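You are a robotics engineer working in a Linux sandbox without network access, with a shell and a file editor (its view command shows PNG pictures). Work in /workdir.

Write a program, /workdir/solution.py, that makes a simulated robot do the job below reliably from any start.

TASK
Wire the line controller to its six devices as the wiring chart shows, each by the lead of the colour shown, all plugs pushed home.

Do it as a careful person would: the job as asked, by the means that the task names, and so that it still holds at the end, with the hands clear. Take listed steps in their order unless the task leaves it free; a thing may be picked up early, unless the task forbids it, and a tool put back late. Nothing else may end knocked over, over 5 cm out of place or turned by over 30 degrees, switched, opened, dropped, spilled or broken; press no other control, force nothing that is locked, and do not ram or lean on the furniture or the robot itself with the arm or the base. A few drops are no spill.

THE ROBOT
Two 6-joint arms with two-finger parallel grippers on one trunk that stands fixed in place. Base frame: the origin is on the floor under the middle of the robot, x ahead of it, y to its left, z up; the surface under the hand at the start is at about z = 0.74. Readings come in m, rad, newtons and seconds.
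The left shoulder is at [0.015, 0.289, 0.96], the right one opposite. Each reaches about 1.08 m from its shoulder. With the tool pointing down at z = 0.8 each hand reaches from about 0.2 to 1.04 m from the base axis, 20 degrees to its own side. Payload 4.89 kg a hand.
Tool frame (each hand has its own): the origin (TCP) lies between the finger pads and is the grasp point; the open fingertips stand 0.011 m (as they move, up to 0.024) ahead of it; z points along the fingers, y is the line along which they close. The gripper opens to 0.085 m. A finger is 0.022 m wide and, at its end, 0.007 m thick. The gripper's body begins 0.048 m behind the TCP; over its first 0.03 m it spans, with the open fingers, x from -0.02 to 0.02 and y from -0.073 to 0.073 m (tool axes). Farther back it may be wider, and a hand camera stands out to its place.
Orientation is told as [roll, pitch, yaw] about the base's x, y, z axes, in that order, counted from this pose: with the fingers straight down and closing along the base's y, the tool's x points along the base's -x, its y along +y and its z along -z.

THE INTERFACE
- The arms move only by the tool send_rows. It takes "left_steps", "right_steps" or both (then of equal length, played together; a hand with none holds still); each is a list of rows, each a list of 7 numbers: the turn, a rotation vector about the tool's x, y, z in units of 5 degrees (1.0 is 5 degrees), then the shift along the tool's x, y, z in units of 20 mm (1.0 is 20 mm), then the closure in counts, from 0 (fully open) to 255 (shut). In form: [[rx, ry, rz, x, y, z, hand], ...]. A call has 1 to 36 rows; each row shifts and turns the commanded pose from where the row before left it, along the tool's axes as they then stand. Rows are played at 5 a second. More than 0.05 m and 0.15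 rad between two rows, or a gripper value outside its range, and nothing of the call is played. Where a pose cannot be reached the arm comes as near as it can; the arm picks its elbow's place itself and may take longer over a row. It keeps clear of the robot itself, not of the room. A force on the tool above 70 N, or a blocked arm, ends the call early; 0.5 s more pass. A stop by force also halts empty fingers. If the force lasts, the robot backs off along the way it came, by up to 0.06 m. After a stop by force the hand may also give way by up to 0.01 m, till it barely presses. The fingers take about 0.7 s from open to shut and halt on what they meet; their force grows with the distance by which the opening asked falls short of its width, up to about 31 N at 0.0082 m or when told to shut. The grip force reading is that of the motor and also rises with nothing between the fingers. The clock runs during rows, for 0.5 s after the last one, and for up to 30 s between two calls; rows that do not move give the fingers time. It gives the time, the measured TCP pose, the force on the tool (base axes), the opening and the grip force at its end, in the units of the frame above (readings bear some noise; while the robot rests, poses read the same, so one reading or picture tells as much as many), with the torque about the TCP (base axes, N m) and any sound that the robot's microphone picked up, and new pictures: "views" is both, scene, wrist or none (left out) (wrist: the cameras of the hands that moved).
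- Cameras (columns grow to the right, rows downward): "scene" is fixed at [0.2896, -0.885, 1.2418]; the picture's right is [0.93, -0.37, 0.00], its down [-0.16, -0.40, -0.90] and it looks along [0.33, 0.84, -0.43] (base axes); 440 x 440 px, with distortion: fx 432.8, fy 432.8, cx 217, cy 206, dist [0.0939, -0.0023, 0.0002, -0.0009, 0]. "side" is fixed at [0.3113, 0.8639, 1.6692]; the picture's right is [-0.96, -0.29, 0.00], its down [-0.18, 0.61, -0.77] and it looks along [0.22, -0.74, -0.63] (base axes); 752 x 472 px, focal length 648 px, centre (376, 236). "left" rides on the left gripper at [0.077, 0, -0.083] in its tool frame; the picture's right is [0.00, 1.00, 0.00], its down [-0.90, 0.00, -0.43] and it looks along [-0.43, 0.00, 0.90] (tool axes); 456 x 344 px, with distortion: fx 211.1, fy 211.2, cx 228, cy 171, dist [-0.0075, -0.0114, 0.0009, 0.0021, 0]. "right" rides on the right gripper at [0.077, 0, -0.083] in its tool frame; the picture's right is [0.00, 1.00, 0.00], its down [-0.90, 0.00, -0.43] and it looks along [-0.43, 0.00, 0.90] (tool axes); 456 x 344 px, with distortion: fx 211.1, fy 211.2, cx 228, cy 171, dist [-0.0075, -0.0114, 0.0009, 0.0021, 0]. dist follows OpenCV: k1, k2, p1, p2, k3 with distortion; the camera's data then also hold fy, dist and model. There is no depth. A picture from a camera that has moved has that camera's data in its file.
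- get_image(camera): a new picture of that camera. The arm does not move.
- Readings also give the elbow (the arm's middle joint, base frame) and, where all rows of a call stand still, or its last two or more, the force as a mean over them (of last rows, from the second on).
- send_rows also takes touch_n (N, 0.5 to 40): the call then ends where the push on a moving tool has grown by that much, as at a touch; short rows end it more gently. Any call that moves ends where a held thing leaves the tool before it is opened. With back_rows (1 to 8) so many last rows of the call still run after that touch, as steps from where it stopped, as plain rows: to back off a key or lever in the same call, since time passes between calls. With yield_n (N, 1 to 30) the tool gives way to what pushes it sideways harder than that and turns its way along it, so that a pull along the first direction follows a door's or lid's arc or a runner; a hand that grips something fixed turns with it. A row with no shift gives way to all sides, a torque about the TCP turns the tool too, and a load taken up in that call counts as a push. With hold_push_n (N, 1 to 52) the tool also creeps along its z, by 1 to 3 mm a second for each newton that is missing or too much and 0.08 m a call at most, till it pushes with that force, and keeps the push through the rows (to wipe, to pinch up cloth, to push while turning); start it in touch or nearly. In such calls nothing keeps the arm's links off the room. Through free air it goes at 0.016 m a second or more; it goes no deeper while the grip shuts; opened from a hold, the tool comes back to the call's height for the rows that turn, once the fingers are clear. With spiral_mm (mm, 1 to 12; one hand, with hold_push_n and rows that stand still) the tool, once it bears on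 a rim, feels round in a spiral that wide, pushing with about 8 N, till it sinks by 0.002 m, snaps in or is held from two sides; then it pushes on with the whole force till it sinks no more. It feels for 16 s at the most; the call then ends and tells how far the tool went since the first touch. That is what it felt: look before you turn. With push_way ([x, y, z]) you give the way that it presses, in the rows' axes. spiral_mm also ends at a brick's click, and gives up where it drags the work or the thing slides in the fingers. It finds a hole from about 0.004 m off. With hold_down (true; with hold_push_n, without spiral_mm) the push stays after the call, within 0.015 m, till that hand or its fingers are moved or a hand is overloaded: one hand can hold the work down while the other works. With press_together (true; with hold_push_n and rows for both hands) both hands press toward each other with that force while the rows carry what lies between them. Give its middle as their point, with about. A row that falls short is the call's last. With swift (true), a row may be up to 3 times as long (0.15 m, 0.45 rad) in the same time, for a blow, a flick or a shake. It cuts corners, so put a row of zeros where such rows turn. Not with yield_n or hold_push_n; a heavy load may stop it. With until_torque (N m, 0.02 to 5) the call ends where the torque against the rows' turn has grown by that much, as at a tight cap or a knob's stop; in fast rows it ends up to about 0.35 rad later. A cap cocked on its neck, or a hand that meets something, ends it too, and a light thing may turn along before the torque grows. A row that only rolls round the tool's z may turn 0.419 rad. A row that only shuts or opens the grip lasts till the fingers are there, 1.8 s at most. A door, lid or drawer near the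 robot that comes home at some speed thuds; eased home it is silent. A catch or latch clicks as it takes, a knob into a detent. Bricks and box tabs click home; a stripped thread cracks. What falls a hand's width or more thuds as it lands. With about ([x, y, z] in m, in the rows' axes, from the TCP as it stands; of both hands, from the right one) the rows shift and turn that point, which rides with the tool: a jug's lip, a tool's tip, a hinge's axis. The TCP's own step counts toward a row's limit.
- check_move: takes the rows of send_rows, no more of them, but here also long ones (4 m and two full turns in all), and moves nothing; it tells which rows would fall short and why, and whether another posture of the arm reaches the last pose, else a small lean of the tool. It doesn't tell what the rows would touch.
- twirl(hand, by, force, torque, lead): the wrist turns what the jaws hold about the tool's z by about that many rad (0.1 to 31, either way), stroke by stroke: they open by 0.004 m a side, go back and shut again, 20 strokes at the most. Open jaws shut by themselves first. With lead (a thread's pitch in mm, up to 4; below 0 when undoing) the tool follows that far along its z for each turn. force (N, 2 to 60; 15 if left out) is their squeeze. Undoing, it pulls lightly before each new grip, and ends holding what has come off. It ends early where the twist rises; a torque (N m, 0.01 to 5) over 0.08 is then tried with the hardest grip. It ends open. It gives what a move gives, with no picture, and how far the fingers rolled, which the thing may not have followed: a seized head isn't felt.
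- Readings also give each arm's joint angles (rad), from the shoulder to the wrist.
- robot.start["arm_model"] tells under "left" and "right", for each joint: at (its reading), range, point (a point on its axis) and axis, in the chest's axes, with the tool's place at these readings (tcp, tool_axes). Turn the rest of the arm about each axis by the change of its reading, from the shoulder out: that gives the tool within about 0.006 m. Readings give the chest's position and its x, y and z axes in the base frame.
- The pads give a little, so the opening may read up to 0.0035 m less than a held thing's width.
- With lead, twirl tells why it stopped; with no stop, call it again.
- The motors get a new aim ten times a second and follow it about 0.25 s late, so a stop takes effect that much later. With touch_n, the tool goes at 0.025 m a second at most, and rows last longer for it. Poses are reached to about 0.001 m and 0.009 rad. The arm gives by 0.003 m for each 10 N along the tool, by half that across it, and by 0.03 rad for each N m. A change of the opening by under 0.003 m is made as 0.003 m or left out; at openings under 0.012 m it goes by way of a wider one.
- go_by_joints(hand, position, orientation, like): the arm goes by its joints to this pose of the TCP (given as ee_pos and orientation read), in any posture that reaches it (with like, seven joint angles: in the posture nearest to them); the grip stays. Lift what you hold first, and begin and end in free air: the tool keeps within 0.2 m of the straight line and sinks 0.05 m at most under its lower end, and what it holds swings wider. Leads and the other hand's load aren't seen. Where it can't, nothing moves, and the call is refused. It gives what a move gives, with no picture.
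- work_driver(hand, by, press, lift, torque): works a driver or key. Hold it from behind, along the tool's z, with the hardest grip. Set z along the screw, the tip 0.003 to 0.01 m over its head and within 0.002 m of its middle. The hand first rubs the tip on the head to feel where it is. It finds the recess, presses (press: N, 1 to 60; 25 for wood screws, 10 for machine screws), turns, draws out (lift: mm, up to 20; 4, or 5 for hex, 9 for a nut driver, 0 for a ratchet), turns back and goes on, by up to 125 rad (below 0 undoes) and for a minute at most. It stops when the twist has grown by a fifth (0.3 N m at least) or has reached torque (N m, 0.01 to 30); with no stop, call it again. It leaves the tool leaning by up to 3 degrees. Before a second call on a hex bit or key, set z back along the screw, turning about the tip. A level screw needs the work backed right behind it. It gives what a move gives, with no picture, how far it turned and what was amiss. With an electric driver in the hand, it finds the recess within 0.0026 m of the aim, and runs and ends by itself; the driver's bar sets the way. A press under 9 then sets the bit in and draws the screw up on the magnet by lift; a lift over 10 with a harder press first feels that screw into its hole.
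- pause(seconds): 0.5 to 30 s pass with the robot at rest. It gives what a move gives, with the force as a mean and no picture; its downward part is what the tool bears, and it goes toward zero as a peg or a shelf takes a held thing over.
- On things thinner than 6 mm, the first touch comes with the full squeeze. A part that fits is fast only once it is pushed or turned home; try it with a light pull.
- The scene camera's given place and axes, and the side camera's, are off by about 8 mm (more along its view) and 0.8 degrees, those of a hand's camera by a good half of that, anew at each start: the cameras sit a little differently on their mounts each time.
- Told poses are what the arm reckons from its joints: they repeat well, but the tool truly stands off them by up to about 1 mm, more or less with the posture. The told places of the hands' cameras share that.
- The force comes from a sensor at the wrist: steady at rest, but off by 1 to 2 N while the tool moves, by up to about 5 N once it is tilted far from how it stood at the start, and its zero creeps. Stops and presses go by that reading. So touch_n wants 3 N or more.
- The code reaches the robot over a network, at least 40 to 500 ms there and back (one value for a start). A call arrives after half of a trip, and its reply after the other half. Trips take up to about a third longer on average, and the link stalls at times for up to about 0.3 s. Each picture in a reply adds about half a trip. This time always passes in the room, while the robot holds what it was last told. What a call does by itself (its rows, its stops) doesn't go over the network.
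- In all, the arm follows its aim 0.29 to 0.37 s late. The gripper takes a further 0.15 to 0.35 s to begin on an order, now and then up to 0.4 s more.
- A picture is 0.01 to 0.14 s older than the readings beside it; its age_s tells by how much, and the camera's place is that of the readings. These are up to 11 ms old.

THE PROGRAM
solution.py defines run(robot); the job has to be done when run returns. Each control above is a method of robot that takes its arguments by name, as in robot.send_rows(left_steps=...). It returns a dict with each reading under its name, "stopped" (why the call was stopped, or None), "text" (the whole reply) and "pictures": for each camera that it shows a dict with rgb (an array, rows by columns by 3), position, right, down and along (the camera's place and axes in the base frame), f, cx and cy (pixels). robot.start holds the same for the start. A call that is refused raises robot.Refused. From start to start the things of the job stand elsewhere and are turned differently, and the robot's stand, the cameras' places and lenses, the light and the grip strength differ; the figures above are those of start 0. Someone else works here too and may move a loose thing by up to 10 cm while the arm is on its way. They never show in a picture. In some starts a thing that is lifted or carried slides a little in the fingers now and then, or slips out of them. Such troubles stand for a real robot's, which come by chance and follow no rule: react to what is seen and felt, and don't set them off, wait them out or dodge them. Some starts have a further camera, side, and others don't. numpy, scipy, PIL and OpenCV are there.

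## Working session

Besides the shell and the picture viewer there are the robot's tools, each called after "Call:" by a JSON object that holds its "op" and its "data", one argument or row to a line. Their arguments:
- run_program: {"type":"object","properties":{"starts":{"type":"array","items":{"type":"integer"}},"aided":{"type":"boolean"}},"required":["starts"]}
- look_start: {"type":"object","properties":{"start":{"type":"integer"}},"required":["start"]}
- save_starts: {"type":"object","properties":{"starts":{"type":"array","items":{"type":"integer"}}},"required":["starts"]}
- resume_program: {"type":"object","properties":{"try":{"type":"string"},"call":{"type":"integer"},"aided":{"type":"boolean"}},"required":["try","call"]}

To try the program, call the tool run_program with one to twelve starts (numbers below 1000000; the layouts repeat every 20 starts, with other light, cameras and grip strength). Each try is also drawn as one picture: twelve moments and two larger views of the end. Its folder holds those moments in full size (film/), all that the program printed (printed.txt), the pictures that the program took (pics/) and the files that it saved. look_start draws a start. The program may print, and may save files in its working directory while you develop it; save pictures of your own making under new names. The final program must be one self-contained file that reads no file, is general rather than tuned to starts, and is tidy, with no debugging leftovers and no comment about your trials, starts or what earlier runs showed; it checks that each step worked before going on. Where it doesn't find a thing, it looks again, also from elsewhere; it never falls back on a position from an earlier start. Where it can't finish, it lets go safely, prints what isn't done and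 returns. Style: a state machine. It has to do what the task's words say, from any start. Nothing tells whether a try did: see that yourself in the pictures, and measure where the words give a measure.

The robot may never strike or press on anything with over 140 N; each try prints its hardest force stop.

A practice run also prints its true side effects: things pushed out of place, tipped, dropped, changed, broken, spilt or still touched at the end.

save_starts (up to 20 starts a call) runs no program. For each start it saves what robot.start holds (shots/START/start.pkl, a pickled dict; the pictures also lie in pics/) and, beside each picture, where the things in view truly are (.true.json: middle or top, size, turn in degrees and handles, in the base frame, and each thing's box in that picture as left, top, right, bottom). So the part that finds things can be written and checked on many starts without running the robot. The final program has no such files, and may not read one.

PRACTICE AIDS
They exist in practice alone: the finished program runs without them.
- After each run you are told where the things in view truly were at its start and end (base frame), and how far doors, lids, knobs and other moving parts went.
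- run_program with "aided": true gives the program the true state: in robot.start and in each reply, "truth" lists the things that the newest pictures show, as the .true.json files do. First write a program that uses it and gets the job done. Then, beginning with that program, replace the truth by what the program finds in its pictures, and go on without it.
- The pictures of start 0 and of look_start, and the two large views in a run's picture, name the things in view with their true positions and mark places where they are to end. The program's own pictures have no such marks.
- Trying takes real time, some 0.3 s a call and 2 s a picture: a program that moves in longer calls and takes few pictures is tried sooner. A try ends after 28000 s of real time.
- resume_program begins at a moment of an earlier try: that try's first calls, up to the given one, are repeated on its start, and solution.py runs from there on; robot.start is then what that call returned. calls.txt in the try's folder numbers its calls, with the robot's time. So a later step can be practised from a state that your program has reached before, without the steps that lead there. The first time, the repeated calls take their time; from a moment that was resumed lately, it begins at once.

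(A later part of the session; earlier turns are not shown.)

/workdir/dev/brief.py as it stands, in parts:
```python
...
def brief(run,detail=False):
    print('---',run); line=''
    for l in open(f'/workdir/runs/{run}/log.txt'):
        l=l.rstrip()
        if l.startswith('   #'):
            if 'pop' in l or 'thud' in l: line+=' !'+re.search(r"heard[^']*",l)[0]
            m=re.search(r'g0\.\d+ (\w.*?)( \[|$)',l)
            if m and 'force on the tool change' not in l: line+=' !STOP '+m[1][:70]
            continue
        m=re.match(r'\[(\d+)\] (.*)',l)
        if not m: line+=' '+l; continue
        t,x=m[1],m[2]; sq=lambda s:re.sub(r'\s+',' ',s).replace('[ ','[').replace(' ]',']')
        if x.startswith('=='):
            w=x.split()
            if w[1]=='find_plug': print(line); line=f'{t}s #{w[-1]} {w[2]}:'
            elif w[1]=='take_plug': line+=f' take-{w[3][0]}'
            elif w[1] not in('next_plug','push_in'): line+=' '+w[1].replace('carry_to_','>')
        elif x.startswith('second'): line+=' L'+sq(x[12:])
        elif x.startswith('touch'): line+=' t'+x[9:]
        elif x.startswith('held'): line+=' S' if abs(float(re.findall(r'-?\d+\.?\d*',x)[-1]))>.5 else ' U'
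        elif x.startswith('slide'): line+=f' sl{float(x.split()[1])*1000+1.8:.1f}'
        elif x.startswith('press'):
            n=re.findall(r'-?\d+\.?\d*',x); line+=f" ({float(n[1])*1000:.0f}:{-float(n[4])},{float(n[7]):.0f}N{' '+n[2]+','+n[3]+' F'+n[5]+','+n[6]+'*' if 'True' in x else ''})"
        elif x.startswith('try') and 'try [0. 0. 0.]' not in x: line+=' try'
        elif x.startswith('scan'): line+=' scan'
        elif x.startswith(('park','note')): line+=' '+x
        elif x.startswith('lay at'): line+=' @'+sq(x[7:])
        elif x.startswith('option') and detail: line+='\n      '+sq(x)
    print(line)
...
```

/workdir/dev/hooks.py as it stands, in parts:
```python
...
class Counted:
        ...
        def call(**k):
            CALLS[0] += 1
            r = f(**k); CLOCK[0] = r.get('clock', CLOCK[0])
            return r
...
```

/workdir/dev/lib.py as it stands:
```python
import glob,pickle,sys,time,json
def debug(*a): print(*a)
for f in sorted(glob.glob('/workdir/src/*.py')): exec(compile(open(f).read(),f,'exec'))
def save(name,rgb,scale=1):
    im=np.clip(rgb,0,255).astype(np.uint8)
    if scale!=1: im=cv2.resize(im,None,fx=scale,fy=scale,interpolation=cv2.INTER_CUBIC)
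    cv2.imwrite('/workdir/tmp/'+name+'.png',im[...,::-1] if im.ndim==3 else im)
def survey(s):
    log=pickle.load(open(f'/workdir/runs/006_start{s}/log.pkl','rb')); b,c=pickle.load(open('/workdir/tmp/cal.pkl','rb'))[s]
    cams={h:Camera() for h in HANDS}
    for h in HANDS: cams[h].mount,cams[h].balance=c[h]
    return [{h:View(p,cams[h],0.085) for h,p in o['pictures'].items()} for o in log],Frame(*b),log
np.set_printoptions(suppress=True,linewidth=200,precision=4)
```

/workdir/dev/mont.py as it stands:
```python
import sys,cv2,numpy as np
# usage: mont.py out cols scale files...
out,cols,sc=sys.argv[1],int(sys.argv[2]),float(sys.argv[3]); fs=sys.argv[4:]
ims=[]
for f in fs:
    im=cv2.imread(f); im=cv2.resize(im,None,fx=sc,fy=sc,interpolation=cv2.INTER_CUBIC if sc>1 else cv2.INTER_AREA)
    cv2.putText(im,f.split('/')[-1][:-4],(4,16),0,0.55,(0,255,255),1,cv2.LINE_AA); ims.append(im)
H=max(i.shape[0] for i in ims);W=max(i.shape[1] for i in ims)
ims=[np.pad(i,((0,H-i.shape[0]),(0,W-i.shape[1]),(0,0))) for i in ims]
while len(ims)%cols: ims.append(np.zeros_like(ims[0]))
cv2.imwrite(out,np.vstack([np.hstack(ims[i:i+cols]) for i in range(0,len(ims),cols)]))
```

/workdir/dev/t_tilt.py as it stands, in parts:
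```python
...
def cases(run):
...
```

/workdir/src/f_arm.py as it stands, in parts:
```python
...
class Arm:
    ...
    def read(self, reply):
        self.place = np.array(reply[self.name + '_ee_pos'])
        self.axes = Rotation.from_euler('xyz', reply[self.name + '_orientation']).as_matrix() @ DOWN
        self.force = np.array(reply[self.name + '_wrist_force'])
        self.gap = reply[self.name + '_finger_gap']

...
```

```bash
cd /workdir && for x in "013_start1 228 252" "013_start1 315 340" "013_start3 91 115" "013_start8 71 95" "013_start8 377 402" "013_start8 475 500" "013_start0 495 522" "013_start3 389 410" "013_start8 198 215"; do set -- $x; echo "== $x"; awk -v a="view $2" -v b="$3" '$0 ~ a"$" {p=1} p && /press|slide|hover|peek|view/ {print} p && /== (lay_out|leave_plug)/ {exit}' runs/$1/log.txt | cut -c1-120; done
```

```text
== 013_start1 228 252
[428] view 228
[434] peek lifted 230
[436] view 232
[436] slide -0.0006 74.0 20.0
[440] hover error [ 0.4  0.2 -0.1]
[440] view 234
[444] press 8 0.0055 tip [-0.1 -0.  -3.2] F [0.2 2.  4.6] False
[446] press 8 0.016 tip [-0.1 -0.1 -8. ] F [-1.1  4.7 16. ] False
[448] press 8 0.019 tip [-0.2 -0.  -8.4] F [-0.9  5.1 20. ] False
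[450] press 8 0.006 tip [-0.2  0.  -6.3] F [1.2 0.6 0.1] False
[452] press 8 0.006 tip [-0.5 -0.  -6.1] F [ 4.3  1.  -0.3] False
[454] press 8 0.016 tip [-0.7  0.1 -8. ] F [ 3.1  2.3 15.6] False
[456] press 8 0.019 tip [-0.7  0.1 -8.8] F [ 2.3  3.4 19.4] False
[458] press 8 0.006 tip [-0.8 -0.1 -6.3] F [0.8 0.6 1.3] False
[460] press 8 0.006 tip [-0.8  0.  -6.3] F [-3.8  0.2  0.7] False
[462] press 8 0.016 tip [ 0.3 -0.  -8.1] F [-3.9  5.1 17.1] False
[464] press 8 0.019 tip [ 0.4 -0.5 -8.5] F [-4.5  6.6 21.7] False
[466] view 248
[466] peek failed 249
== 013_start1 315 340
[587] view 315
[594] peek lifted 317
[596] view 319
[596] slide -0.0016 87.0 20.0
[599] hover error [-0.7  0.5  0.5]
[599] view 321
[603] press 9 0.0055 tip [ 0.2 -0.1 -3.1] F [0.4 1.3 5.6] False
[605] press 9 0.016 tip [ 0.2  0.1 -7.5] F [-0.3  4.1 16.4] False
[607] press 9 0.019 tip [ 0.2 -0.2 -8. ] F [-0.4  4.5 20.6] False
[609] press 9 0.006 tip [ 0.1 -0.2 -7.1] F [ 0.6 -0.5 -0.8] False
[611] press 9 0.006 tip [-0.1 -0.2 -7.1] F [ 3.2 -0.9 -2.4] False
[613] press 9 0.016 tip [ 0.2 -0.1 -7.7] F [ 3.   3.6 16.1] False
[615] press 9 0.019 tip [-0.2 -0.1 -8.2] F [ 2.7  5.1 21.3] False
[618] press 9 0.006 tip [-0.5 -0.2 -7.2] F [-0.9 -1.9 -1.1] False
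[620] press 9 0.006 tip [-0.2 -0.  -7.1] F [-4.3 -1.5  0. ] False
[622] press 9 0.016 tip [ 0.5 -0.3 -7.6] F [-5.2  2.9 17. ] False
[624] press 9 0.019 tip [ 0.6 -0.3 -8.7] F [-5.4  4.1 21.2] False
[626] view 335
[626] peek failed 336
== 013_start3 91 115
[180] view 91
[187] peek lifted 93
[189] view 95
[189] slide -0.0008 92.0 26.0
[193] hover error [-0.6  0.8 -0.4]
[193] view 97
[196] press 6 0.0055 tip [ 0.3  0.5 -2.2] F [0.2 3.5 4.8] False
[199] press 6 0.016 tip [ 1.  -0.3 -7.2] F [-0.1  3.9 15.5] False
[201] press 6 0.019 tip [ 0.8 -0.2 -8.1] F [-1.1  5.2 19.5] False
[203] press 6 0.006 tip [ 0.5 -0.  -7.6] F [ 1.4  1.8 -3.1] False
[205] press 6 0.006 tip [-0.4  0.1 -7.6] F [ 2.7  1.9 -4.3] False
[208] press 6 0.016 tip [-0.5 -0.4 -7.9] F [ 2.8  5.  13.8] False
[209] press 6 0.019 tip [-1.1 -0.3 -8.9] F [-0.5  6.5 18.3] False
[212] press 6 0.006 tip [-1.  -0.1 -8.4] F [-1.4  2.8 -4.4] False
[214] press 6 0.006 tip [ 0.   0.3 -8. ] F [-3.3  3.1 -4.1] False
[216] press 6 0.016 tip [ 1.1  0.  -8.1] F [-2.6  6.7 14. ] False
[218] press 6 0.019 tip [ 1.7 -0.  -8.8] F [-2.1  8.5 19.5] False
[220] view 111
[220] peek failed 112
== 013_start8 71 95
[131] view 71
[137] peek lifted 73
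[139] view 75
[139] slide -0.0006 82.0 18.0
[143] hover error [0.2 0.1 0.4]
[143] view 77
[147] press 6 0.0055 tip [-0.1  0.4 -3.2] F [-0.7  1.1  4.2] False
[149] press 6 0.016 tip [ 0.4 -0.  -7.9] F [-0.3  1.3 17.1] False
[151] press 6 0.019 tip [ 0.1 -0.3 -9.6] F [-0.5  3.4 19.8] False
[153] press 6 0.006 tip [ 0.1 -0.  -8.5] F [-0.6  0.2 -4.7] False
[155] press 6 0.006 tip [-0.5  0.5 -8.2] F [ 3.  -0.  -4.9] False
[158] press 6 0.016 tip [-0.8 -0.1 -8.9] F [ 0.1  4.1 12.8] False
[159] press 6 0.019 tip [-1.  -0.2 -9.3] F [ 0.8  2.7 16.3] False
[162] press 6 0.006 tip [-1.1 -0.1 -8.8] F [ 0.2  0.1 -4.5] False
[164] press 6 0.006 tip [ 0.1  0.1 -8.4] F [-3.7  1.3 -4.7] False
[166] press 6 0.016 tip [ 1.4  0.1 -8.7] F [-1.6  3.2 13. ] False
[168] press 6 0.019 tip [ 1.6 -0.1 -9. ] F [-2.1  3.7 16.7] False
[170] view 91
[170] peek failed 92
== 013_start8 377 402
[714] view 377
[720] peek lifted 379
[723] view 381
[723] slide 0.0 71.0 16.0
[726] hover error [-0.4  0.   0.1]
[726] view 383
[730] press 10 0.0055 tip [-0.2  0.1 -3.5] F [-1.1  3.3  5. ] False
[732] press 10 0.016 tip [ 0.2  0.  -7.8] F [ 1.5  3.3 17.5] False
[734] press 10 0.019 tip [  1.4  -0.2 -10. ] F [ 2.4  4.8 19.8] False
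[737] press 10 0.006 tip [ 0.9  0.2 -9.1] F [ 2.   1.9 -3.8] False
[739] press 10 0.006 tip [-0.8  0.4 -8.6] F [ 3.7  2.2 -4.4] False
[741] press 10 0.016 tip [-0.9 -0.2 -9.2] F [ 1.6  6.4 15.6] False
[743] press 10 0.019 tip [ -1.5  -0.2 -10.7] F [ 1.9  5.1 19.6] False
[745] press 10 0.006 tip [-1.4  0.2 -9.5] F [-1.5  0.5 -7. ] False
[747] press 10 0.006 tip [ 0.3  0.3 -6.9] F [-2.7  1.9 -0.7] False
[750] press 10 0.016 tip [ 1.6 -0.3 -8.9] F [-0.6  4.8 14.7] False
[751] press 10 0.019 tip [ 2.2 -0.2 -9.9] F [ 0.5  5.6 19.5] False
[753] view 397
[753] peek failed 398
== 013_start8 475 500
[886] view 475
[896] peek lifted 478
[898] view 480
[898] slide -0.0016 58.0 15.0
[902] hover error [-0.1  0.4 -0.2]
[902] view 482
[906] press 10 0.0055 tip [-0.4 -0.3 -3.5] F [-0.2  0.6  4.2] False
[908] press 10 0.016 tip [ 0.1  0.1 -7.7] F [-0.2  3.  15.7] False
[910] press 10 0.019 tip [  0.1  -0.2 -10. ] F [-0.1  4.2 18.5] False
[912] press 10 0.006 tip [-0.2  0.1 -6.2] F [ 0.3  0.2 -1.1] False
[914] press 10 0.006 tip [-1.4  0.3 -6.1] F [3.4 0.2 0.4] False
[916] press 10 0.016 tip [-1.4 -0.1 -8.8] F [ 1.2  3.5 14.9] False
[918] press 10 0.019 tip [ -2.1  -0.1 -10.1] F [ 1.3  4.8 18. ] False
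[921] press 10 0.006 tip [-1.6  0.4 -9.4] F [-1.8  1.1 -4.8] False
[923] press 10 0.006 tip [ 0.3  0.3 -6.8] F [-1.   1.2 -1.6] False
[925] press 10 0.016 tip [ 2.2 -0.1 -8. ] F [ 0.4  3.5 16.9] False
[927] press 10 0.019 tip [ 2.5 -0.2 -9.5] F [ 0.4  3.9 19.9] False
[929] view 496
[929] peek failed 497
== 013_start0 495 522
[1070] view 495
[1081] peek aloft 498
[1087] peek trailed 500
[1090] view 502
[1090] slide -0.0024 114.0 31.0
[1094] hover error [-0.1  0.3  0.2]
[1094] view 504
[1099] press 1 0.0055 tip [ 0.2 -0.2 -3.2] F [-0.1 -0.3  4.8] False
[1101] press 1 0.016 tip [ 0.6  0.1 -8. ] F [-1.  0. 16.] False
[1103] press 1 0.019 tip [ 1.4  0.  -8.9] F [-0.4  0.8 19.7] False
[1106] press 1 0.006 tip [ 0.3 -0.6 -6.7] F [-1.3  0.5  2.7] False
[1108] press 1 0.006 tip [-1.3 -0.8 -6.1] F [ 3.1 -1.5  2.4] False
[1111] press 1 0.016 tip [-1.2 -0.6 -6.9] F [ 0.3 -2.1 18.8] False
[1113] press 1 0.019 tip [-1.3 -0.5 -9.8] F [ 0.6 -1.3 20.3] False
[1116] press 1 0.006 tip [-1.2 -0.6 -8. ] F [-2.1 -0.7 -1.9] False
[1118] press 1 0.006 tip [ 1.3 -0.5 -5.8] F [-1.2 -0.7  0.9] False
[1120] press 1 0.016 tip [  2.   -0.4 -10. ] F [-1.4 -1.1 13.7] False
[1122] press 1 0.019 tip [  2.2  -0.2 -11.5] F [-1.4 -0.8 17.8] False
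[1125] view 518
[1125] peek failed 519
== 013_start3 389 410
[753] view 389
[760] peek lifted 391
[762] view 393
[762] slide -0.0014 92.0 19.0
[766] hover error [-0.6  0.1  0.1]
[766] view 395
[770] press 9 0.0055 tip [ 0.8  0.3 -3. ] F [-0.1  1.4  5.6] False
[772] press 9 0.016 tip [ 1.9 -0.2 -7.1] F [ 0.4  5.  19. ] False
[774] press 9 0.019 tip [  1.5   0.2 -10.2] F [-0.2  5.5 19.1] False
[777] press 9 0.006 tip [ 1.1  0.4 -5.7] F [0.7 0.4 1.9] False
[778] press 9 0.006 tip [ 0.8  0.5 -5.8] F [3.  0.7 2.9] False
[781] press 9 0.016 tip [  0.2   0.2 -10.1] F [ 1.4  4.9 15. ] False
[783] press 9 0.019 tip [ -0.3   0.5 -14. ] F [ 0.1  3.5 12.4] True
== 013_start8 198 215
[369] view 198
[376] peek lifted 200
[378] view 202
[378] slide 0.0 102.0 18.0
[381] hover error [ 0.2 -0.7 -0.1]
[381] view 204
[385] press 7 0.0055 tip [ 0.1  0.4 -3. ] F [-0.8  0.   2.8] False
[387] press 7 0.016 tip [ 0.1 -0.2 -7.1] F [-0.8  1.3 14.8] False
[389] press 7 0.019 tip [  0.2  -0.3 -11.1] F [-0.6  2.9 15.6] True
```

```bash
cd /workdir && python dev/mont.py tmp/m.png 2 2 runs/013_start8/pics/077_right.png runs/013_start8/pics/091_right.png runs/013_start0/pics/504_right.png runs/013_start0/pics/518_right.png && ls runs/013_start8/pics | head -20; cat dev/exp_push2.py
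```

```text
def tell(job, tag, other=None):
    arm = job.arm
    r = job.rig.robot.get_image(camera=(other or arm).name); keep(job.rig, other or arm, r)
    mine = job.held_plug()
    for t in r.get('truth') or []:
        if t['name'] == job.wire.colour + ' plug' and np.linalg.norm(np.array(t.get('centre', t.get('top', [0, 0, 0]))) - mine.centre) < 0.04:
            debug('TRUTH', tag, {k: v for k, v in t.items() if k not in ('name', 'box')}, 'mine', mine.centre, mine.way.round(3))
def raw(job, arm, rows, **k):
    reply = job.rig.robot.send_rows(**{arm.name + '_steps': rows}, **k)
    for a in job.arms: a.read(reply)
    trace(job.rig, [arm], reply)
    debug('RAW', reply['stopped'], reply[arm.name + '_torque'])
    arm.take_bearings(turn_too=False)
    return reply
def push_in(self):
    arm = self.arm
    other = self.arms[arm is self.arms[0]]
    index = self.wire.port if self.tethered() else self.wire.device
    mouth, yaw = arm.board.to_base(SOCKETS[index]), arm.aim.yaw
    debug('mouth', mouth, 'by other', other.board.to_base(SOCKETS[index]))
    view = self.rig.view_from(arm, Pose.putting(arm.held.along(TO_TIP), mouth + 0.05 * UP, yaw, -SLANT))
    slide = slide_in_fingers(view, self.held_plug())
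    tip = arm.held.along(TO_TIP)
    seat = Pose.putting(tip, mouth, yaw, -SLANT)
    self.rig.go(arm, seat.raised(0.005), step=0.02, still=2)
    tell(self, 'hover')
    def state(tag):
        debug('STATE', tag, 'tip-mouth', (((arm.place + arm.axes @ tip - mouth) @ turn_z(yaw)) * 1000).round(1), 'F', ((arm.force - rest) @ turn_z(yaw)).round(1), self.rig.snapped)
    ways = {0: (1, 0), 1: (-1, 0), 2: (0, 1), 3: (0, -1)}
    k = int(round((self.board.origin[1] + 0.135) / 0.05)) if True else 0
    seq = [(0, 0)] + [(m * a, m * b) for m in (1.2, 2.0, 2.8, 3.6) for a, b in ((0, 1), (1, 0), (0, -1), (-1, 0))[k % 4:] + ((0, 1), (1, 0), (0, -1), (-1, 0))[:k % 4]]
    for n, shift in enumerate(seq):
        aim = seat.shifted(turn_z(yaw) @ [*shift, 0] * 0.001)
        self.rig.snapped = False
        self.rig.go(arm, aim.raised(0.003), step=0.004, still=3); rest = arm.force
        debug('TRIAL', shift)
        self.rig.go(arm, aim.raised(-0.005), step=0.002, still=3, pushing=True); state('5')
        self.rig.go(arm, aim.raised(-0.016), step=0.003, still=3, pushing=True); state('16')
        if not self.rig.snapped:
            self.rig.go(arm, aim.raised(-0.019), step=0.003, still=3, pushing=True); state('19')
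        tell(self, 'pushed')
        if not self.rig.snapped:
            self.rig.go(arm, aim.raised(0.005), step=0.004); tell(self, 'out')
            self.rig.go(arm, seat.raised(-0.004), step=0.002, still=2, pushing=True); state('retry 4')
            self.rig.go(arm, seat.raised(-0.019), step=0.003, still=3, pushing=True); state('retry 19'); tell(self, 'retried')
            if not self.rig.snapped: break
        self.rig.go(arm, arm.aim.shifted(arm.place - arm.aim.place))
        self.rig.set_grip(arm, NARROW)
        self.rig.go(arm, seat.raised(-0.0105), still=2); rest = arm.force
        self.rig.set_grip(arm, SHUT); state('regrasp')
        if n == 0:
            lateral = ((arm.force - rest) @ turn_z(yaw))[1]
            seat = seat.shifted(turn_z(yaw) @ [0, lateral * 0.00025, 0])
        self.rig.go(arm, seat.raised(0.008), step=0.003, still=1)
    return None
Job.push_in = push_in
_plan = Job.plan_work
def plan_work(self):
    r = _plan(self); self.to_park = []
    self.wires.sort(key=lambda w: w.colour != 'yellow')
    return r
Job.plan_work = plan_work[ WARN:0@0.008] global loadsave.cpp:275 findDecoder imread_('runs/013_start8/pics/077_right.png'): can't open/read file: check file path/integrity
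Traceback (most recent call last):
  File "/workdir/dev/mont.py", line 6, in <module>
    im=cv2.imread(f); im=cv2.resize(im,None,fx=sc,fy=sc,interpolation=cv2.INTER_CUBIC if sc>1 else cv2.INTER_AREA)
                         ~~~~~~~~~~^^^^^^^^^^^^^^^^^^^^^^^^^^^^^^^^^^^^^^^^^^^^^^^^^^^^^^^^^^^^^^^^^^^^^^^^^^^^^^^
cv2.error: OpenCV(4.12.0) /io/opencv/modules/imgproc/src/resize.cpp:4208: error: (-215:Assertion failed) !ssize.empty() in function 'resize'
```

View /workdir/tmp/m.png

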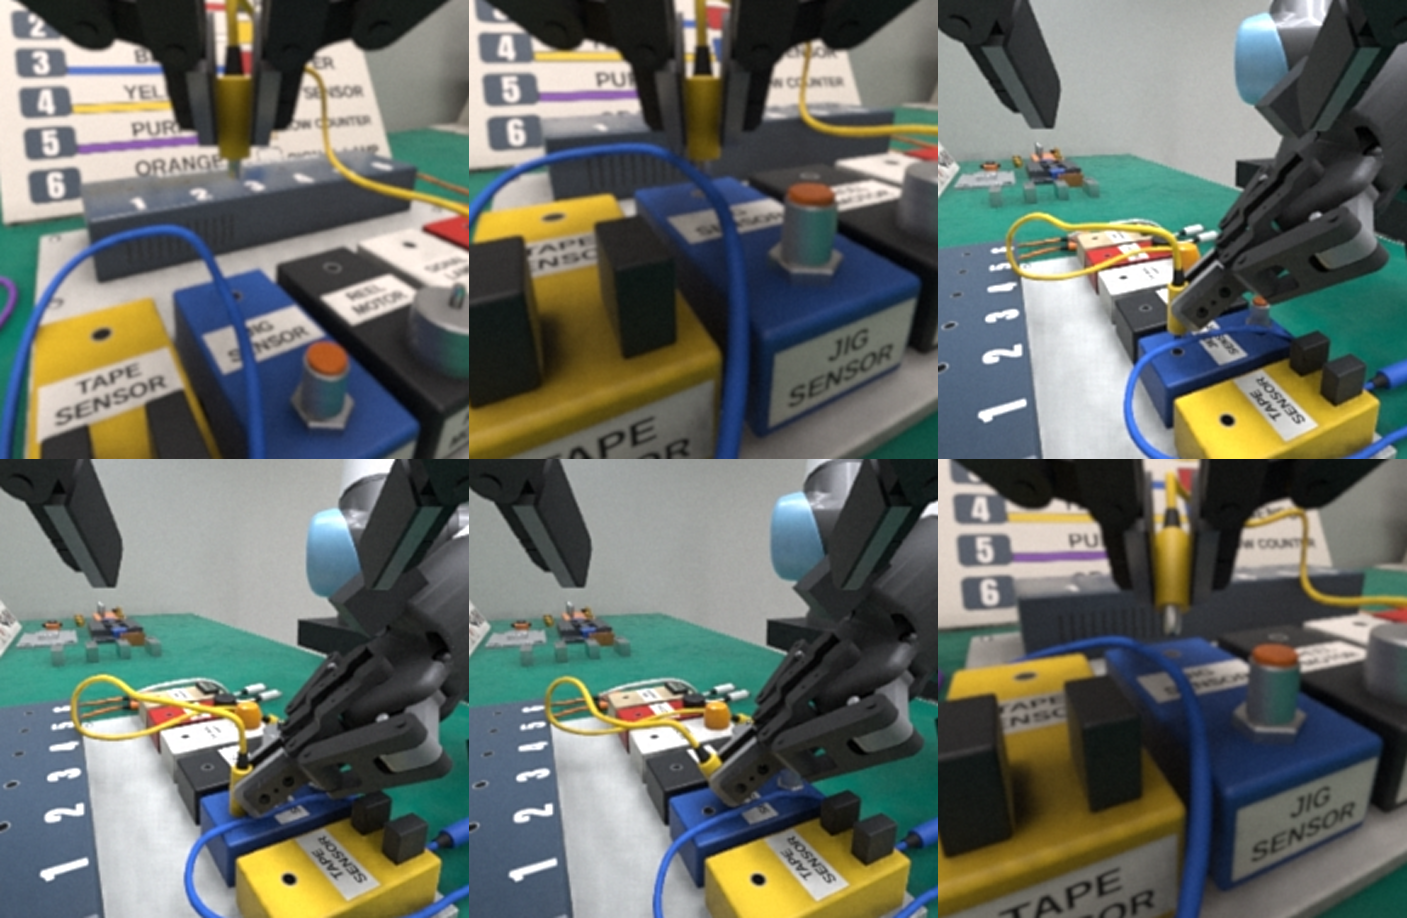

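```bash
cd /workdir && ls runs/013_start8/ runs/013_start8/pics | head -30; ls runs/013_start8/pics | wc -l; ls runs/013_start0/pics | wc -l;  ls runs/013_start0/pics | tail -5
```

```text
runs/013_start8/:
calls.txt
film
film.png
log.pkl
log.txt
pics
printed.txt
solution.py
states.pkl

runs/013_start8/pics:
000_left.json
000_left.png
000_right.json
000_right.png
000_scene.json
000_scene.png
000_side.json
000_side.png
002_left.json
002_left.png
003_right.json
003_right.png
007_left.json
007_left.png
010_left.json
010_left.png
012_left.json
012_left.png
302
434
838_right.png
845_side.json
845_side.png
847_right.json
847_right.png
```

```bash
cd /workdir && ls runs/013_start8/pics | grep png | tr '\n' ' ' | cut -c1-900; echo; sed -n 70,95p runs/013_start8/calls.txt | cut -c1-150; grep -n "view\|peek" runs/013_start8/log.txt | head -24 | tr '\n' ' '
```

```text
000_left.png 000_right.png 000_scene.png 000_side.png 002_left.png 003_right.png 007_left.png 010_left.png 012_left.png 015_left.png 017_left.png 021_right.png 024_right.png 026_right.png 029_right.png 031_right.png 034_right.png 036_left.png 037_right.png 040_left.png 041_right.png 045_left.png 047_left.png 054_left.png 059_side.png 062_side.png 064_left.png 067_left.png 076_side.png 080_right.png 082_right.png 089_right.png 092_side.png 094_right.png 096_right.png 113_right.png 114_side.png 122_side.png 125_right.png 127_right.png 134_right.png 136_side.png 138_right.png 141_right.png 157_right.png 158_side.png 166_side.png 168_right.png 171_right.png 173_right.png 179_right.png 182_side.png 184_right.png 186_right.png 194_side.png 196_right.png 198_right.png 205_right.png 208_side.png 211_side.png 213_right.png 215_right.png 222_side.png 225_right.png 227_right.png 233_right.png 236_s

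70 130.7 s send_rows
71 131.0 s get_image
72 137.2 s send_rows
73 137.5 s get_image
74 139.3 s send_rows
75 139.5 s get_image
76 142.8 s send_rows
77 143.0 s get_image
78 144.2 s send_rows
79 146.7 s send_rows
80 149.0 s send_rows
81 150.8 s send_rows
82 153.2 s send_rows
83 155.3 s send_rows
84 157.5 s send_rows
85 159.4 s send_rows
86 161.8 s send_rows
87 163.9 s send_rows
88 166.1 s send_rows
89 167.9 s send_rows
90 170.0 s send_rows
91 170.2 s get_image
92 170.7 s get_image
93 172.2 s send_rows
94 178.7 s send_rows
95 181.2 s send_rows
4:[2] view 2 5:[2] view 3 9:[9] view 6 11:[13] view 8 13:[16] view 10 15:[20] view 12 17:[22] view 14 21:[33] view 17 23:[37] view 19 25:[40] view 21 27:[44] view 23 29:[46] view 25 33:[50] view 27 40:[54] view 29 41:[54] view 30 44:[58] view 32 45:[58] view 33 52:[64] view 36 59:[67] view 38 68:[77] view 44 72:[88] peek aloft 47 74:[93] peek trailed 49 77:[95] view 51 81:[98] view 53 
```

```bash
cd /workdir && cat > dev/pic.py <<'E'
"pic.py cols scale RUN:call[,call..] ... -> tmp/m.png (call numbers as in log.txt; suffix f = flip, c = crop to the hand)"
import sys,re,glob,cv2,numpy as np
cols,sc=int(sys.argv[1]),float(sys.argv[2]); ims=[]
for a in sys.argv[3:]:
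    run,calls=a.split(':')
    nums=[int(m[1]) for m in re.finditer(r'\] (?:view|peek \w+) (\d+)\n',open(f'/workdir/runs/{run}/log.txt').read())]
    files=sorted((f for f in glob.glob(f'/workdir/runs/{run}/pics/*.png') if '/000_' not in f),key=lambda f:int(f.split('/')[-1].split('_')[0]))
    files=files[len(files)-len(nums):] if len(files)>len(nums) else files
    for c in calls.split(','):
        n=int(re.match(r'\d+',c)[0]); im=cv2.imread(files[nums.index(n)])
        if 'side' in files[nums.index(n)]: im=im[40:440,130:660]
        if 'c' in c: im=cv2.resize(im[150:322,114:342],None,fx=2,fy=2,interpolation=cv2.INTER_CUBIC)
        if 'f' in c: im=im[::-1,::-1].copy()
        im=cv2.resize(im,(int(456*sc),int(344*sc)),interpolation=cv2.INTER_CUBIC)
        cv2.putText(im,f'{run[-2:]}#{n}',(4,16),0,.55,(255,0,255),2); ims.append(im)
while len(ims)%cols: ims.append(ims[0]*0)
cv2.imwrite('/workdir/tmp/m.png',np.vstack([np.hstack(ims[i:i+cols]) for i in range(0,len(ims),cols)]))
E
python dev/pic.py 4 0.9 013_start8:77cf,91cf,383cf,397cf 013_start0:504cf,518cf 013_start1:234cf,248cf
```

```text
(no output)
```

View /workdir/tmp/m.png

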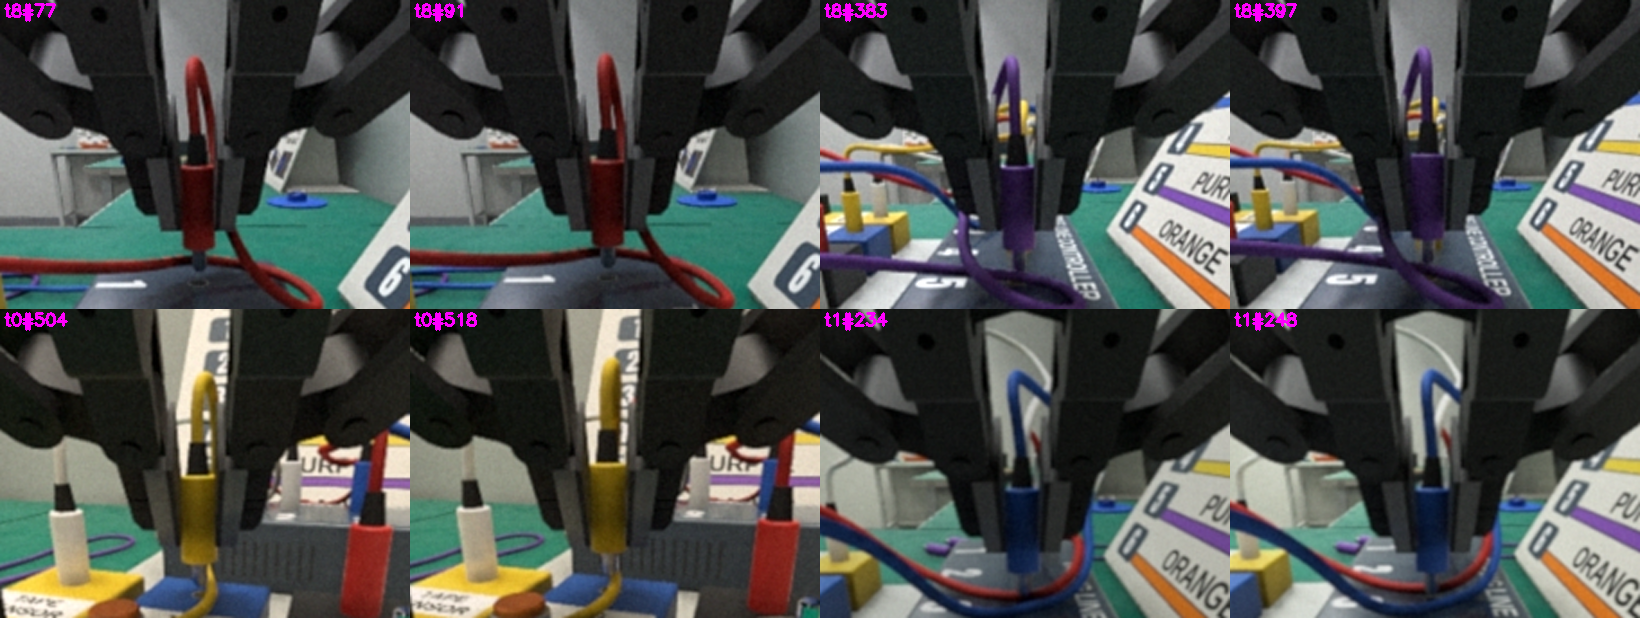

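```bash
cd /workdir && python - <<'E' > tmp/list.txt
exec(open('/workdir/dev/t_tilt.py').read().split("if __name__")[0])
for run in ['013_start0','013_start1','013_start3','013_start8']:
    c=[(h2['call'],n,ok,h2['place'][2]) for _,_,g,h,h2,n,ok in cases(run)]
    print(run+':'+','.join(f'{k}cf' for k,n,ok,z in c if n<=3 and z>0.824))
E
cat tmp/list.txt; python dev/pic.py 5 0.7 $(cat tmp/list.txt); cp tmp/m.png tmp/m1.png; grep "peek left\|peek lifted" runs/013_start0/log.txt | tr '\n' ' '; tail -4 runs/013_start0/log.txt
```

```text
013_start0:124cf,201cf,478cf,571cf,650cf,775cf
013_start1:113cf,183cf,272cf
013_start3:176cf,246cf,346cf,452cf
013_start8:155cf,204cf,283cf,332cf
[243] peek left 108 [271] peek lifted 120 [291] peek left 131 [411] peek left 185 [438] peek lifted 197 [458] peek left 208 [517] peek left 234 [545] peek lifted 246 [626] peek lifted 284 [706] peek lifted 322 [787] peek lifted 360 [868] peek lifted 398 [948] peek lifted 436 [1030] peek lifted 474 [1050] peek left 485 [1210] peek left 555 [1238] peek lifted 567 [1258] peek left 578 [1388] peek left 634 [1416] peek lifted 646 [1436] peek left 657 [1495] peek left 683 [1522] peek lifted 695 [1603] peek lifted 733 [1683] peek lifted 771 [1704] peek left 782 [1704] == finish orange right call 782
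   #783 1709.0 r [ 0.7055 -0.1349  0.957 ] y0 t-17 e[ 0.1 -0.4 -0.6] F[ 0.3 -0.8 -0.3] g0.0269  
[1709] view 784
   #785 1713.6 r [ 0.3609 -0.5989  1.0815] y0 t0 e[0.9 1.1 1.5] F[0.  0.5 0.2] g0.0269  
```

View /workdir/tmp/m1.png

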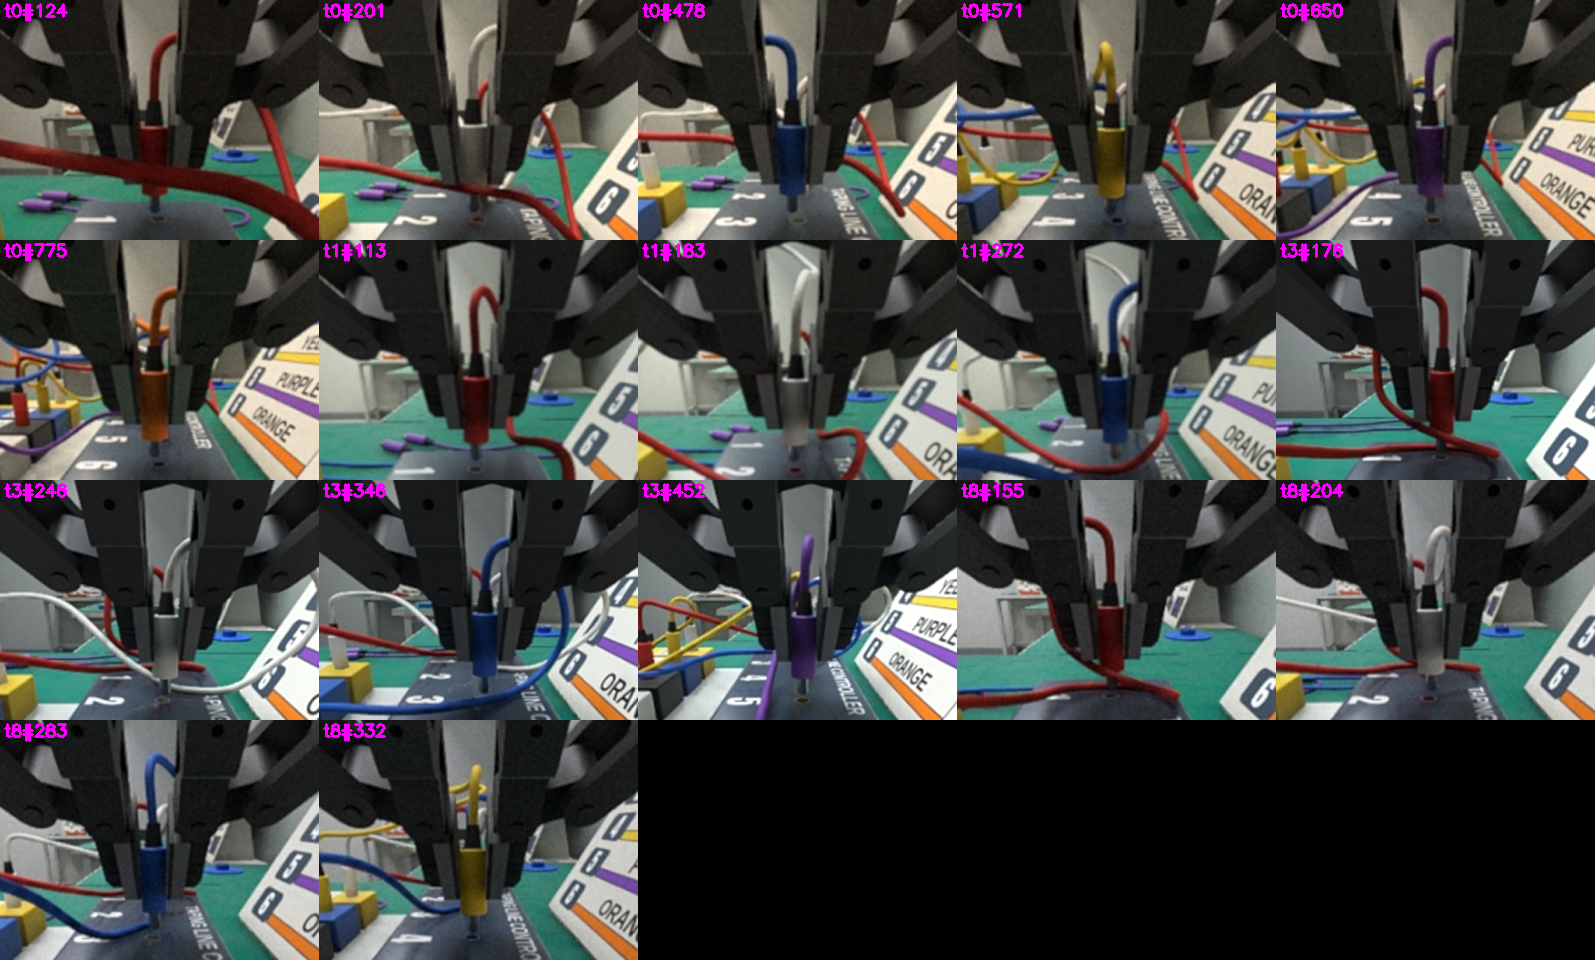

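```bash
cd /workdir && python dev/pic.py 3 1.15 013_start0:120,131,197,208,567,578,646,782,784
```

```text
(no output)
```

View /workdir/tmp/m.png

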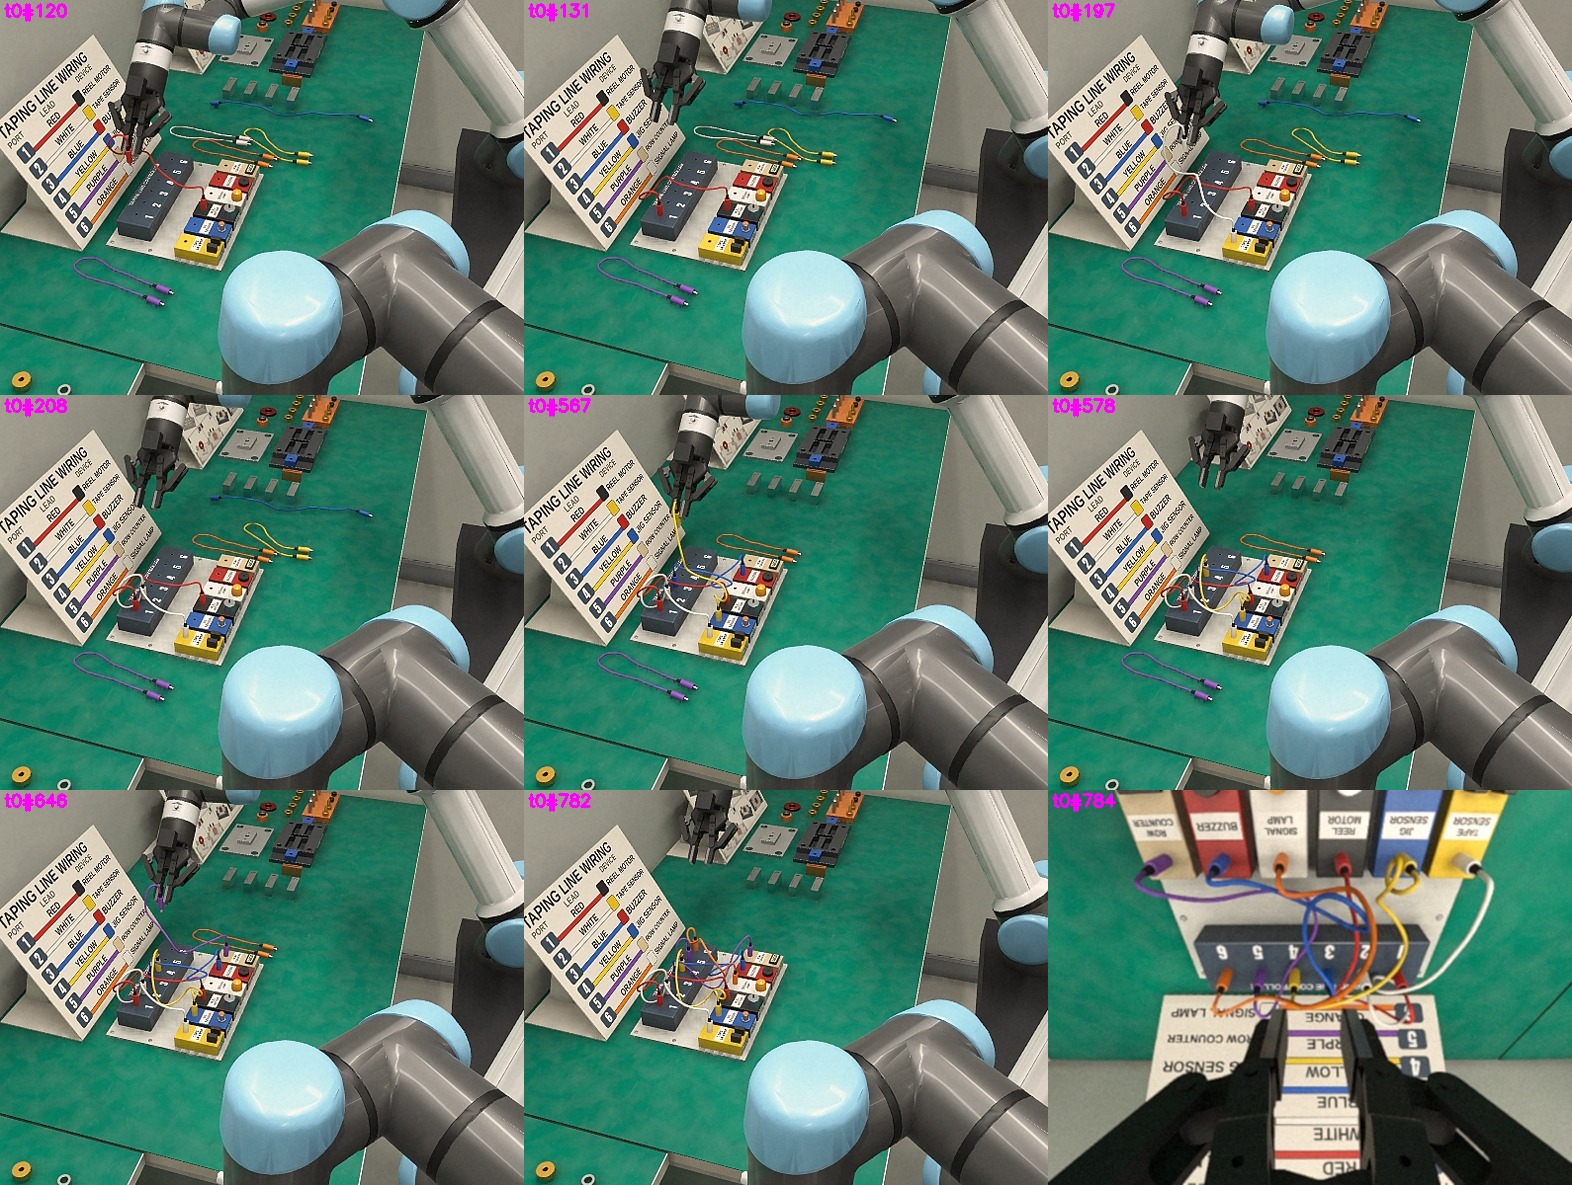

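```bash
cd /workdir && python dev/brief.py 013_start3 | tail -14 | cut -c1-260; python dev/brief.py 013_start8 | tail -14| cut -c1-330; grep -n "peek\|pop" runs/013_start8/log.txt | tail -12 | cut -c1-200; grep "view\|peek" runs/013_start3/log.txt | tail -32 | tr '\n' ' '
```

```text
736s #379 yellow: take-r L[-0.9 0.9 -0.] -0.1 1.0 t-0.6 S >port sl0.4 (6:3.0,6N) (16:7.1,19N) (19:10.2,19N) (6:5.7,2N) (6:5.8,3N) (16:10.1,15N) (19:14.0,12N -0.3,0.5 F0.1,3.5*) leave_plug
789s #407 purple: take-l L[-0.2 0.3 0.] -1.6 0.99 t0.0 S >device sl1.4 (6:2.9,3N) (16:6.9,15N) (19:11.3,12N 1.2,0. F-1.4,1.1*) leave_plug
846s #435 purple: take-r L[-1.1 -0.5 0.] -0.3 0.99 t-0.9 S >port sl1.4 (6:3.4,6N) (16:10.5,13N 0.5,-0.2 F0.8,4.3*) leave_plug
892s #459 orange: take-r L[1.5 -1.9 0.] -1.4 0.99 t10.3
908s #467 orange: take-r L[1.1 -1. 0.] 2.4 0.98 t10.9
919s #475 orange: take-r L[1.1 -1.8 0.] -1.7 0.99 t10.0
931s #483 orange: take-r L[1.3 -1.4 0.] -2.3 0.98 t10.0
943s #491 orange: take-r L[1.1 -1.4 0.] -0.5 0.99 t9.7
955s #499 orange: take-r L[0.9 -1.5 0.] -0.8 0.99 t9.9
966s #507 orange: take-r L[1.6 -1.3 0.] 2.6 0.99 t10.7
978s #515 orange: take-r L[1.3 -1.1 0.] 1.1 0.98 t11.0
989s #523 orange: take-r L[1. -1.8 0.] -1.0 0.99 t9.8
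1001s #531 orange: take-r L[1. -0.7 0.] 1.1 0.99 t10.9
1012s #539 orange:
500s #266 blue: take-r L[-1.5 -0. 0.] 1.5 0.99 t-0.6 S >port sl1.2 (6:3.6,6N) (16:10.4,12N -0.2,0.1 F-0.3,3.7*) leave_plug
545s #290 yellow: take-r L[-1. 0.9 -0.] -1.8 1.0 t-0.7 S >device sl0.8 (6:3.5,6N) (16:10.8,11N 1.,-0.1 F-0.2,-0.6*) leave_plug
597s #316 yellow: take-r L[-0.4 1.2 -0.] -1.1 1.0 t-0.4 S >port sl0.6 (6:2.8,5N) (16:10.0,10N 0.7,-0.1 F1.5,0.3*) leave_plug
640s #339 purple: take-l L[-0.8 0.2 0.] 0.6 0.99 t0.6 S >device sl1.4 (6:2.8,6N) (16:10.4,11N 0.6,0.2 F0.5,2.4*) leave_plug
694s #366 purple: take-r L[-1.8 -0.2 0.] 0.3 0.99 t-0.7 S >port sl1.8 (6:3.5,5N) (16:7.8,18N) (19:10.0,20N) (6:9.1,-4N) (6:8.6,-4N) (16:9.2,16N) (19:10.7,20N) (6:9.5,-7N) (6:6.9,-1N) (16:8.9,15N) (19:9.9,20N) lay_out @[0.3697 -0.1172 0.7467] -180 0.0
769s #405 purple: take-r L[-3.8 2.3 0.] -1.2 0.91
777s #410 purple: take-r L[4.9 -1.5 0.] -0.1 0.93
783s #415 purple: take-r L[-3.7 2.3 0.] 1.1 0.92
790s #420 purple: take-r L[5. -1.8 0.] -1.3 0.94
797s #425 purple: take-r L[-3.4 2. -0.] 0.7 0.91 t-0.8 S >port sl1.2 (6:6.0,0N) (16:6.5,21N) (19:8.0,24N) (6:7.1,-0N) (6:7.0,0N) (16:8.3,17N) (19:11.2,18N) (6:7.0,-0N) (6:6.9,-0N) (16:11.3,12N) (19:13.4,15N) lay_out @[0.3736 -0.072 0.7467] 170 0.03
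867s #463 purple:
870s #465 purple: take-r L[0.7 1.3 -0.] 1.2 1.0 t-0.6 S >port sl0.2 (6:3.5,4N) (16:7.7,16N) (19:10.0,18N) (6:6.2,-1N) (6:6.1,0N) (16:8.8,15N) (19:10.1,18N) (6:9.4,-5N) (6:6.8,-2N) (16:8.0,17N) (19:9.5,20N) lay_out @[0.3297 -0.1172 0.7467] -180 0.0 !heard: pop
945s #504 purple: take-r L[-11.4 -11.4 0.] -151.4 0.46
952s #509 purple:
585:[677] peek trailed 355
603:[694] peek left 366
625:[720] peek lifted 379
659:[753] peek failed 398
668:[769] peek laid 405
729:[819] peek lifted 437
763:[852] peek failed 456
772:[867] peek laid 463
797:[896] peek lifted 478
831:[929] peek failed 497
835:   #499 937.6 r [ 0.3453 -0.1177  0.7787] y0 t45 e[-0.4 -0.5  0.1] F[ 0.8 -0.4  0.7] g0.0115  ['heard: pop']
840:[945] peek laid 504
[821] peek aloft 421 [827] peek trailed 423 [829] view 425 [832] view 427 [846] peek left 435 [855] view 438 [858] view 440 [868] view 446 [874] peek lifted 448 [876] view 450 [880] view 452 [892] peek left 459 [896] view 461 [900] view 463 [909] view 469 [912] view 471 [921] view 477 [924] view 479 [933] view 485 [936] view 487 [945] view 493 [948] view 495 [956] view 501 [959] view 503 [968] view 509 [971] view 511 [980] view 517 [982] view 519 [991] view 525 [994] view 527 [1003] view 533 [1006] view 535 
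```

```bash
cd /workdir && python dev/pic.py 3 1.15 013_start3:459,461,463 013_start8:405,497,504; awk '/call 459$/,/call 467$/' runs/013_start3/log.txt | cut -c1-170 | head -24
```

```text
[892] == next_plug purple right call 459
[892] == find_plug orange right call 459
   #460 896.5 r [ 0.6313 -0.3155  0.8905] y11 t11 e[-0.3  0.3  0.6] F[ 1.2  1.  -0.4] g0.0852  
[896] view 461
[896] option [ 0.559  -0.3096  0.7467] -48 0.97 False 0.39 0.23
[896] == take_plug orange right call 461
   #462 900.5 r [ 0.5615 -0.3078  0.8347] y-48 t0 e[0.6 0.1 0. ] F[ 0.4 -0.2 -0.5] g0.0208  
[900] view 463
[900] second look [ 1.5 -1.9  0. ] -1.4 0.99
   #464 902.2 r [ 0.5604 -0.3081  0.7828] y-48 t0 e[-0.5 -0.2  0.1] F[ 1.3  0.  -0.6] g0.0208  
   #465 904.3 r [ 0.5606 -0.308   0.775 ] y-48 t0 e[-0.3 -0.1 16.3] F[ 0.5 -0.2 -0.5] g0.0208 stopped in row 6 (right hand): the force on the tool changed 
[904] touch at 10.3
   #466 906.0 r [ 0.5606 -0.3079  0.775 ] y-48 t0 e[0.  0.1 0. ] F[ 0.6  0.  -0.8] g0.0208  
   #467 907.5 r [ 0.5605 -0.3079  0.8804] y-48 t0 e[-0.1  0.   0.4] F[ 0.9 -0.1 -1.4] g0.0208  
[908] == find_plug orange right call 467
```

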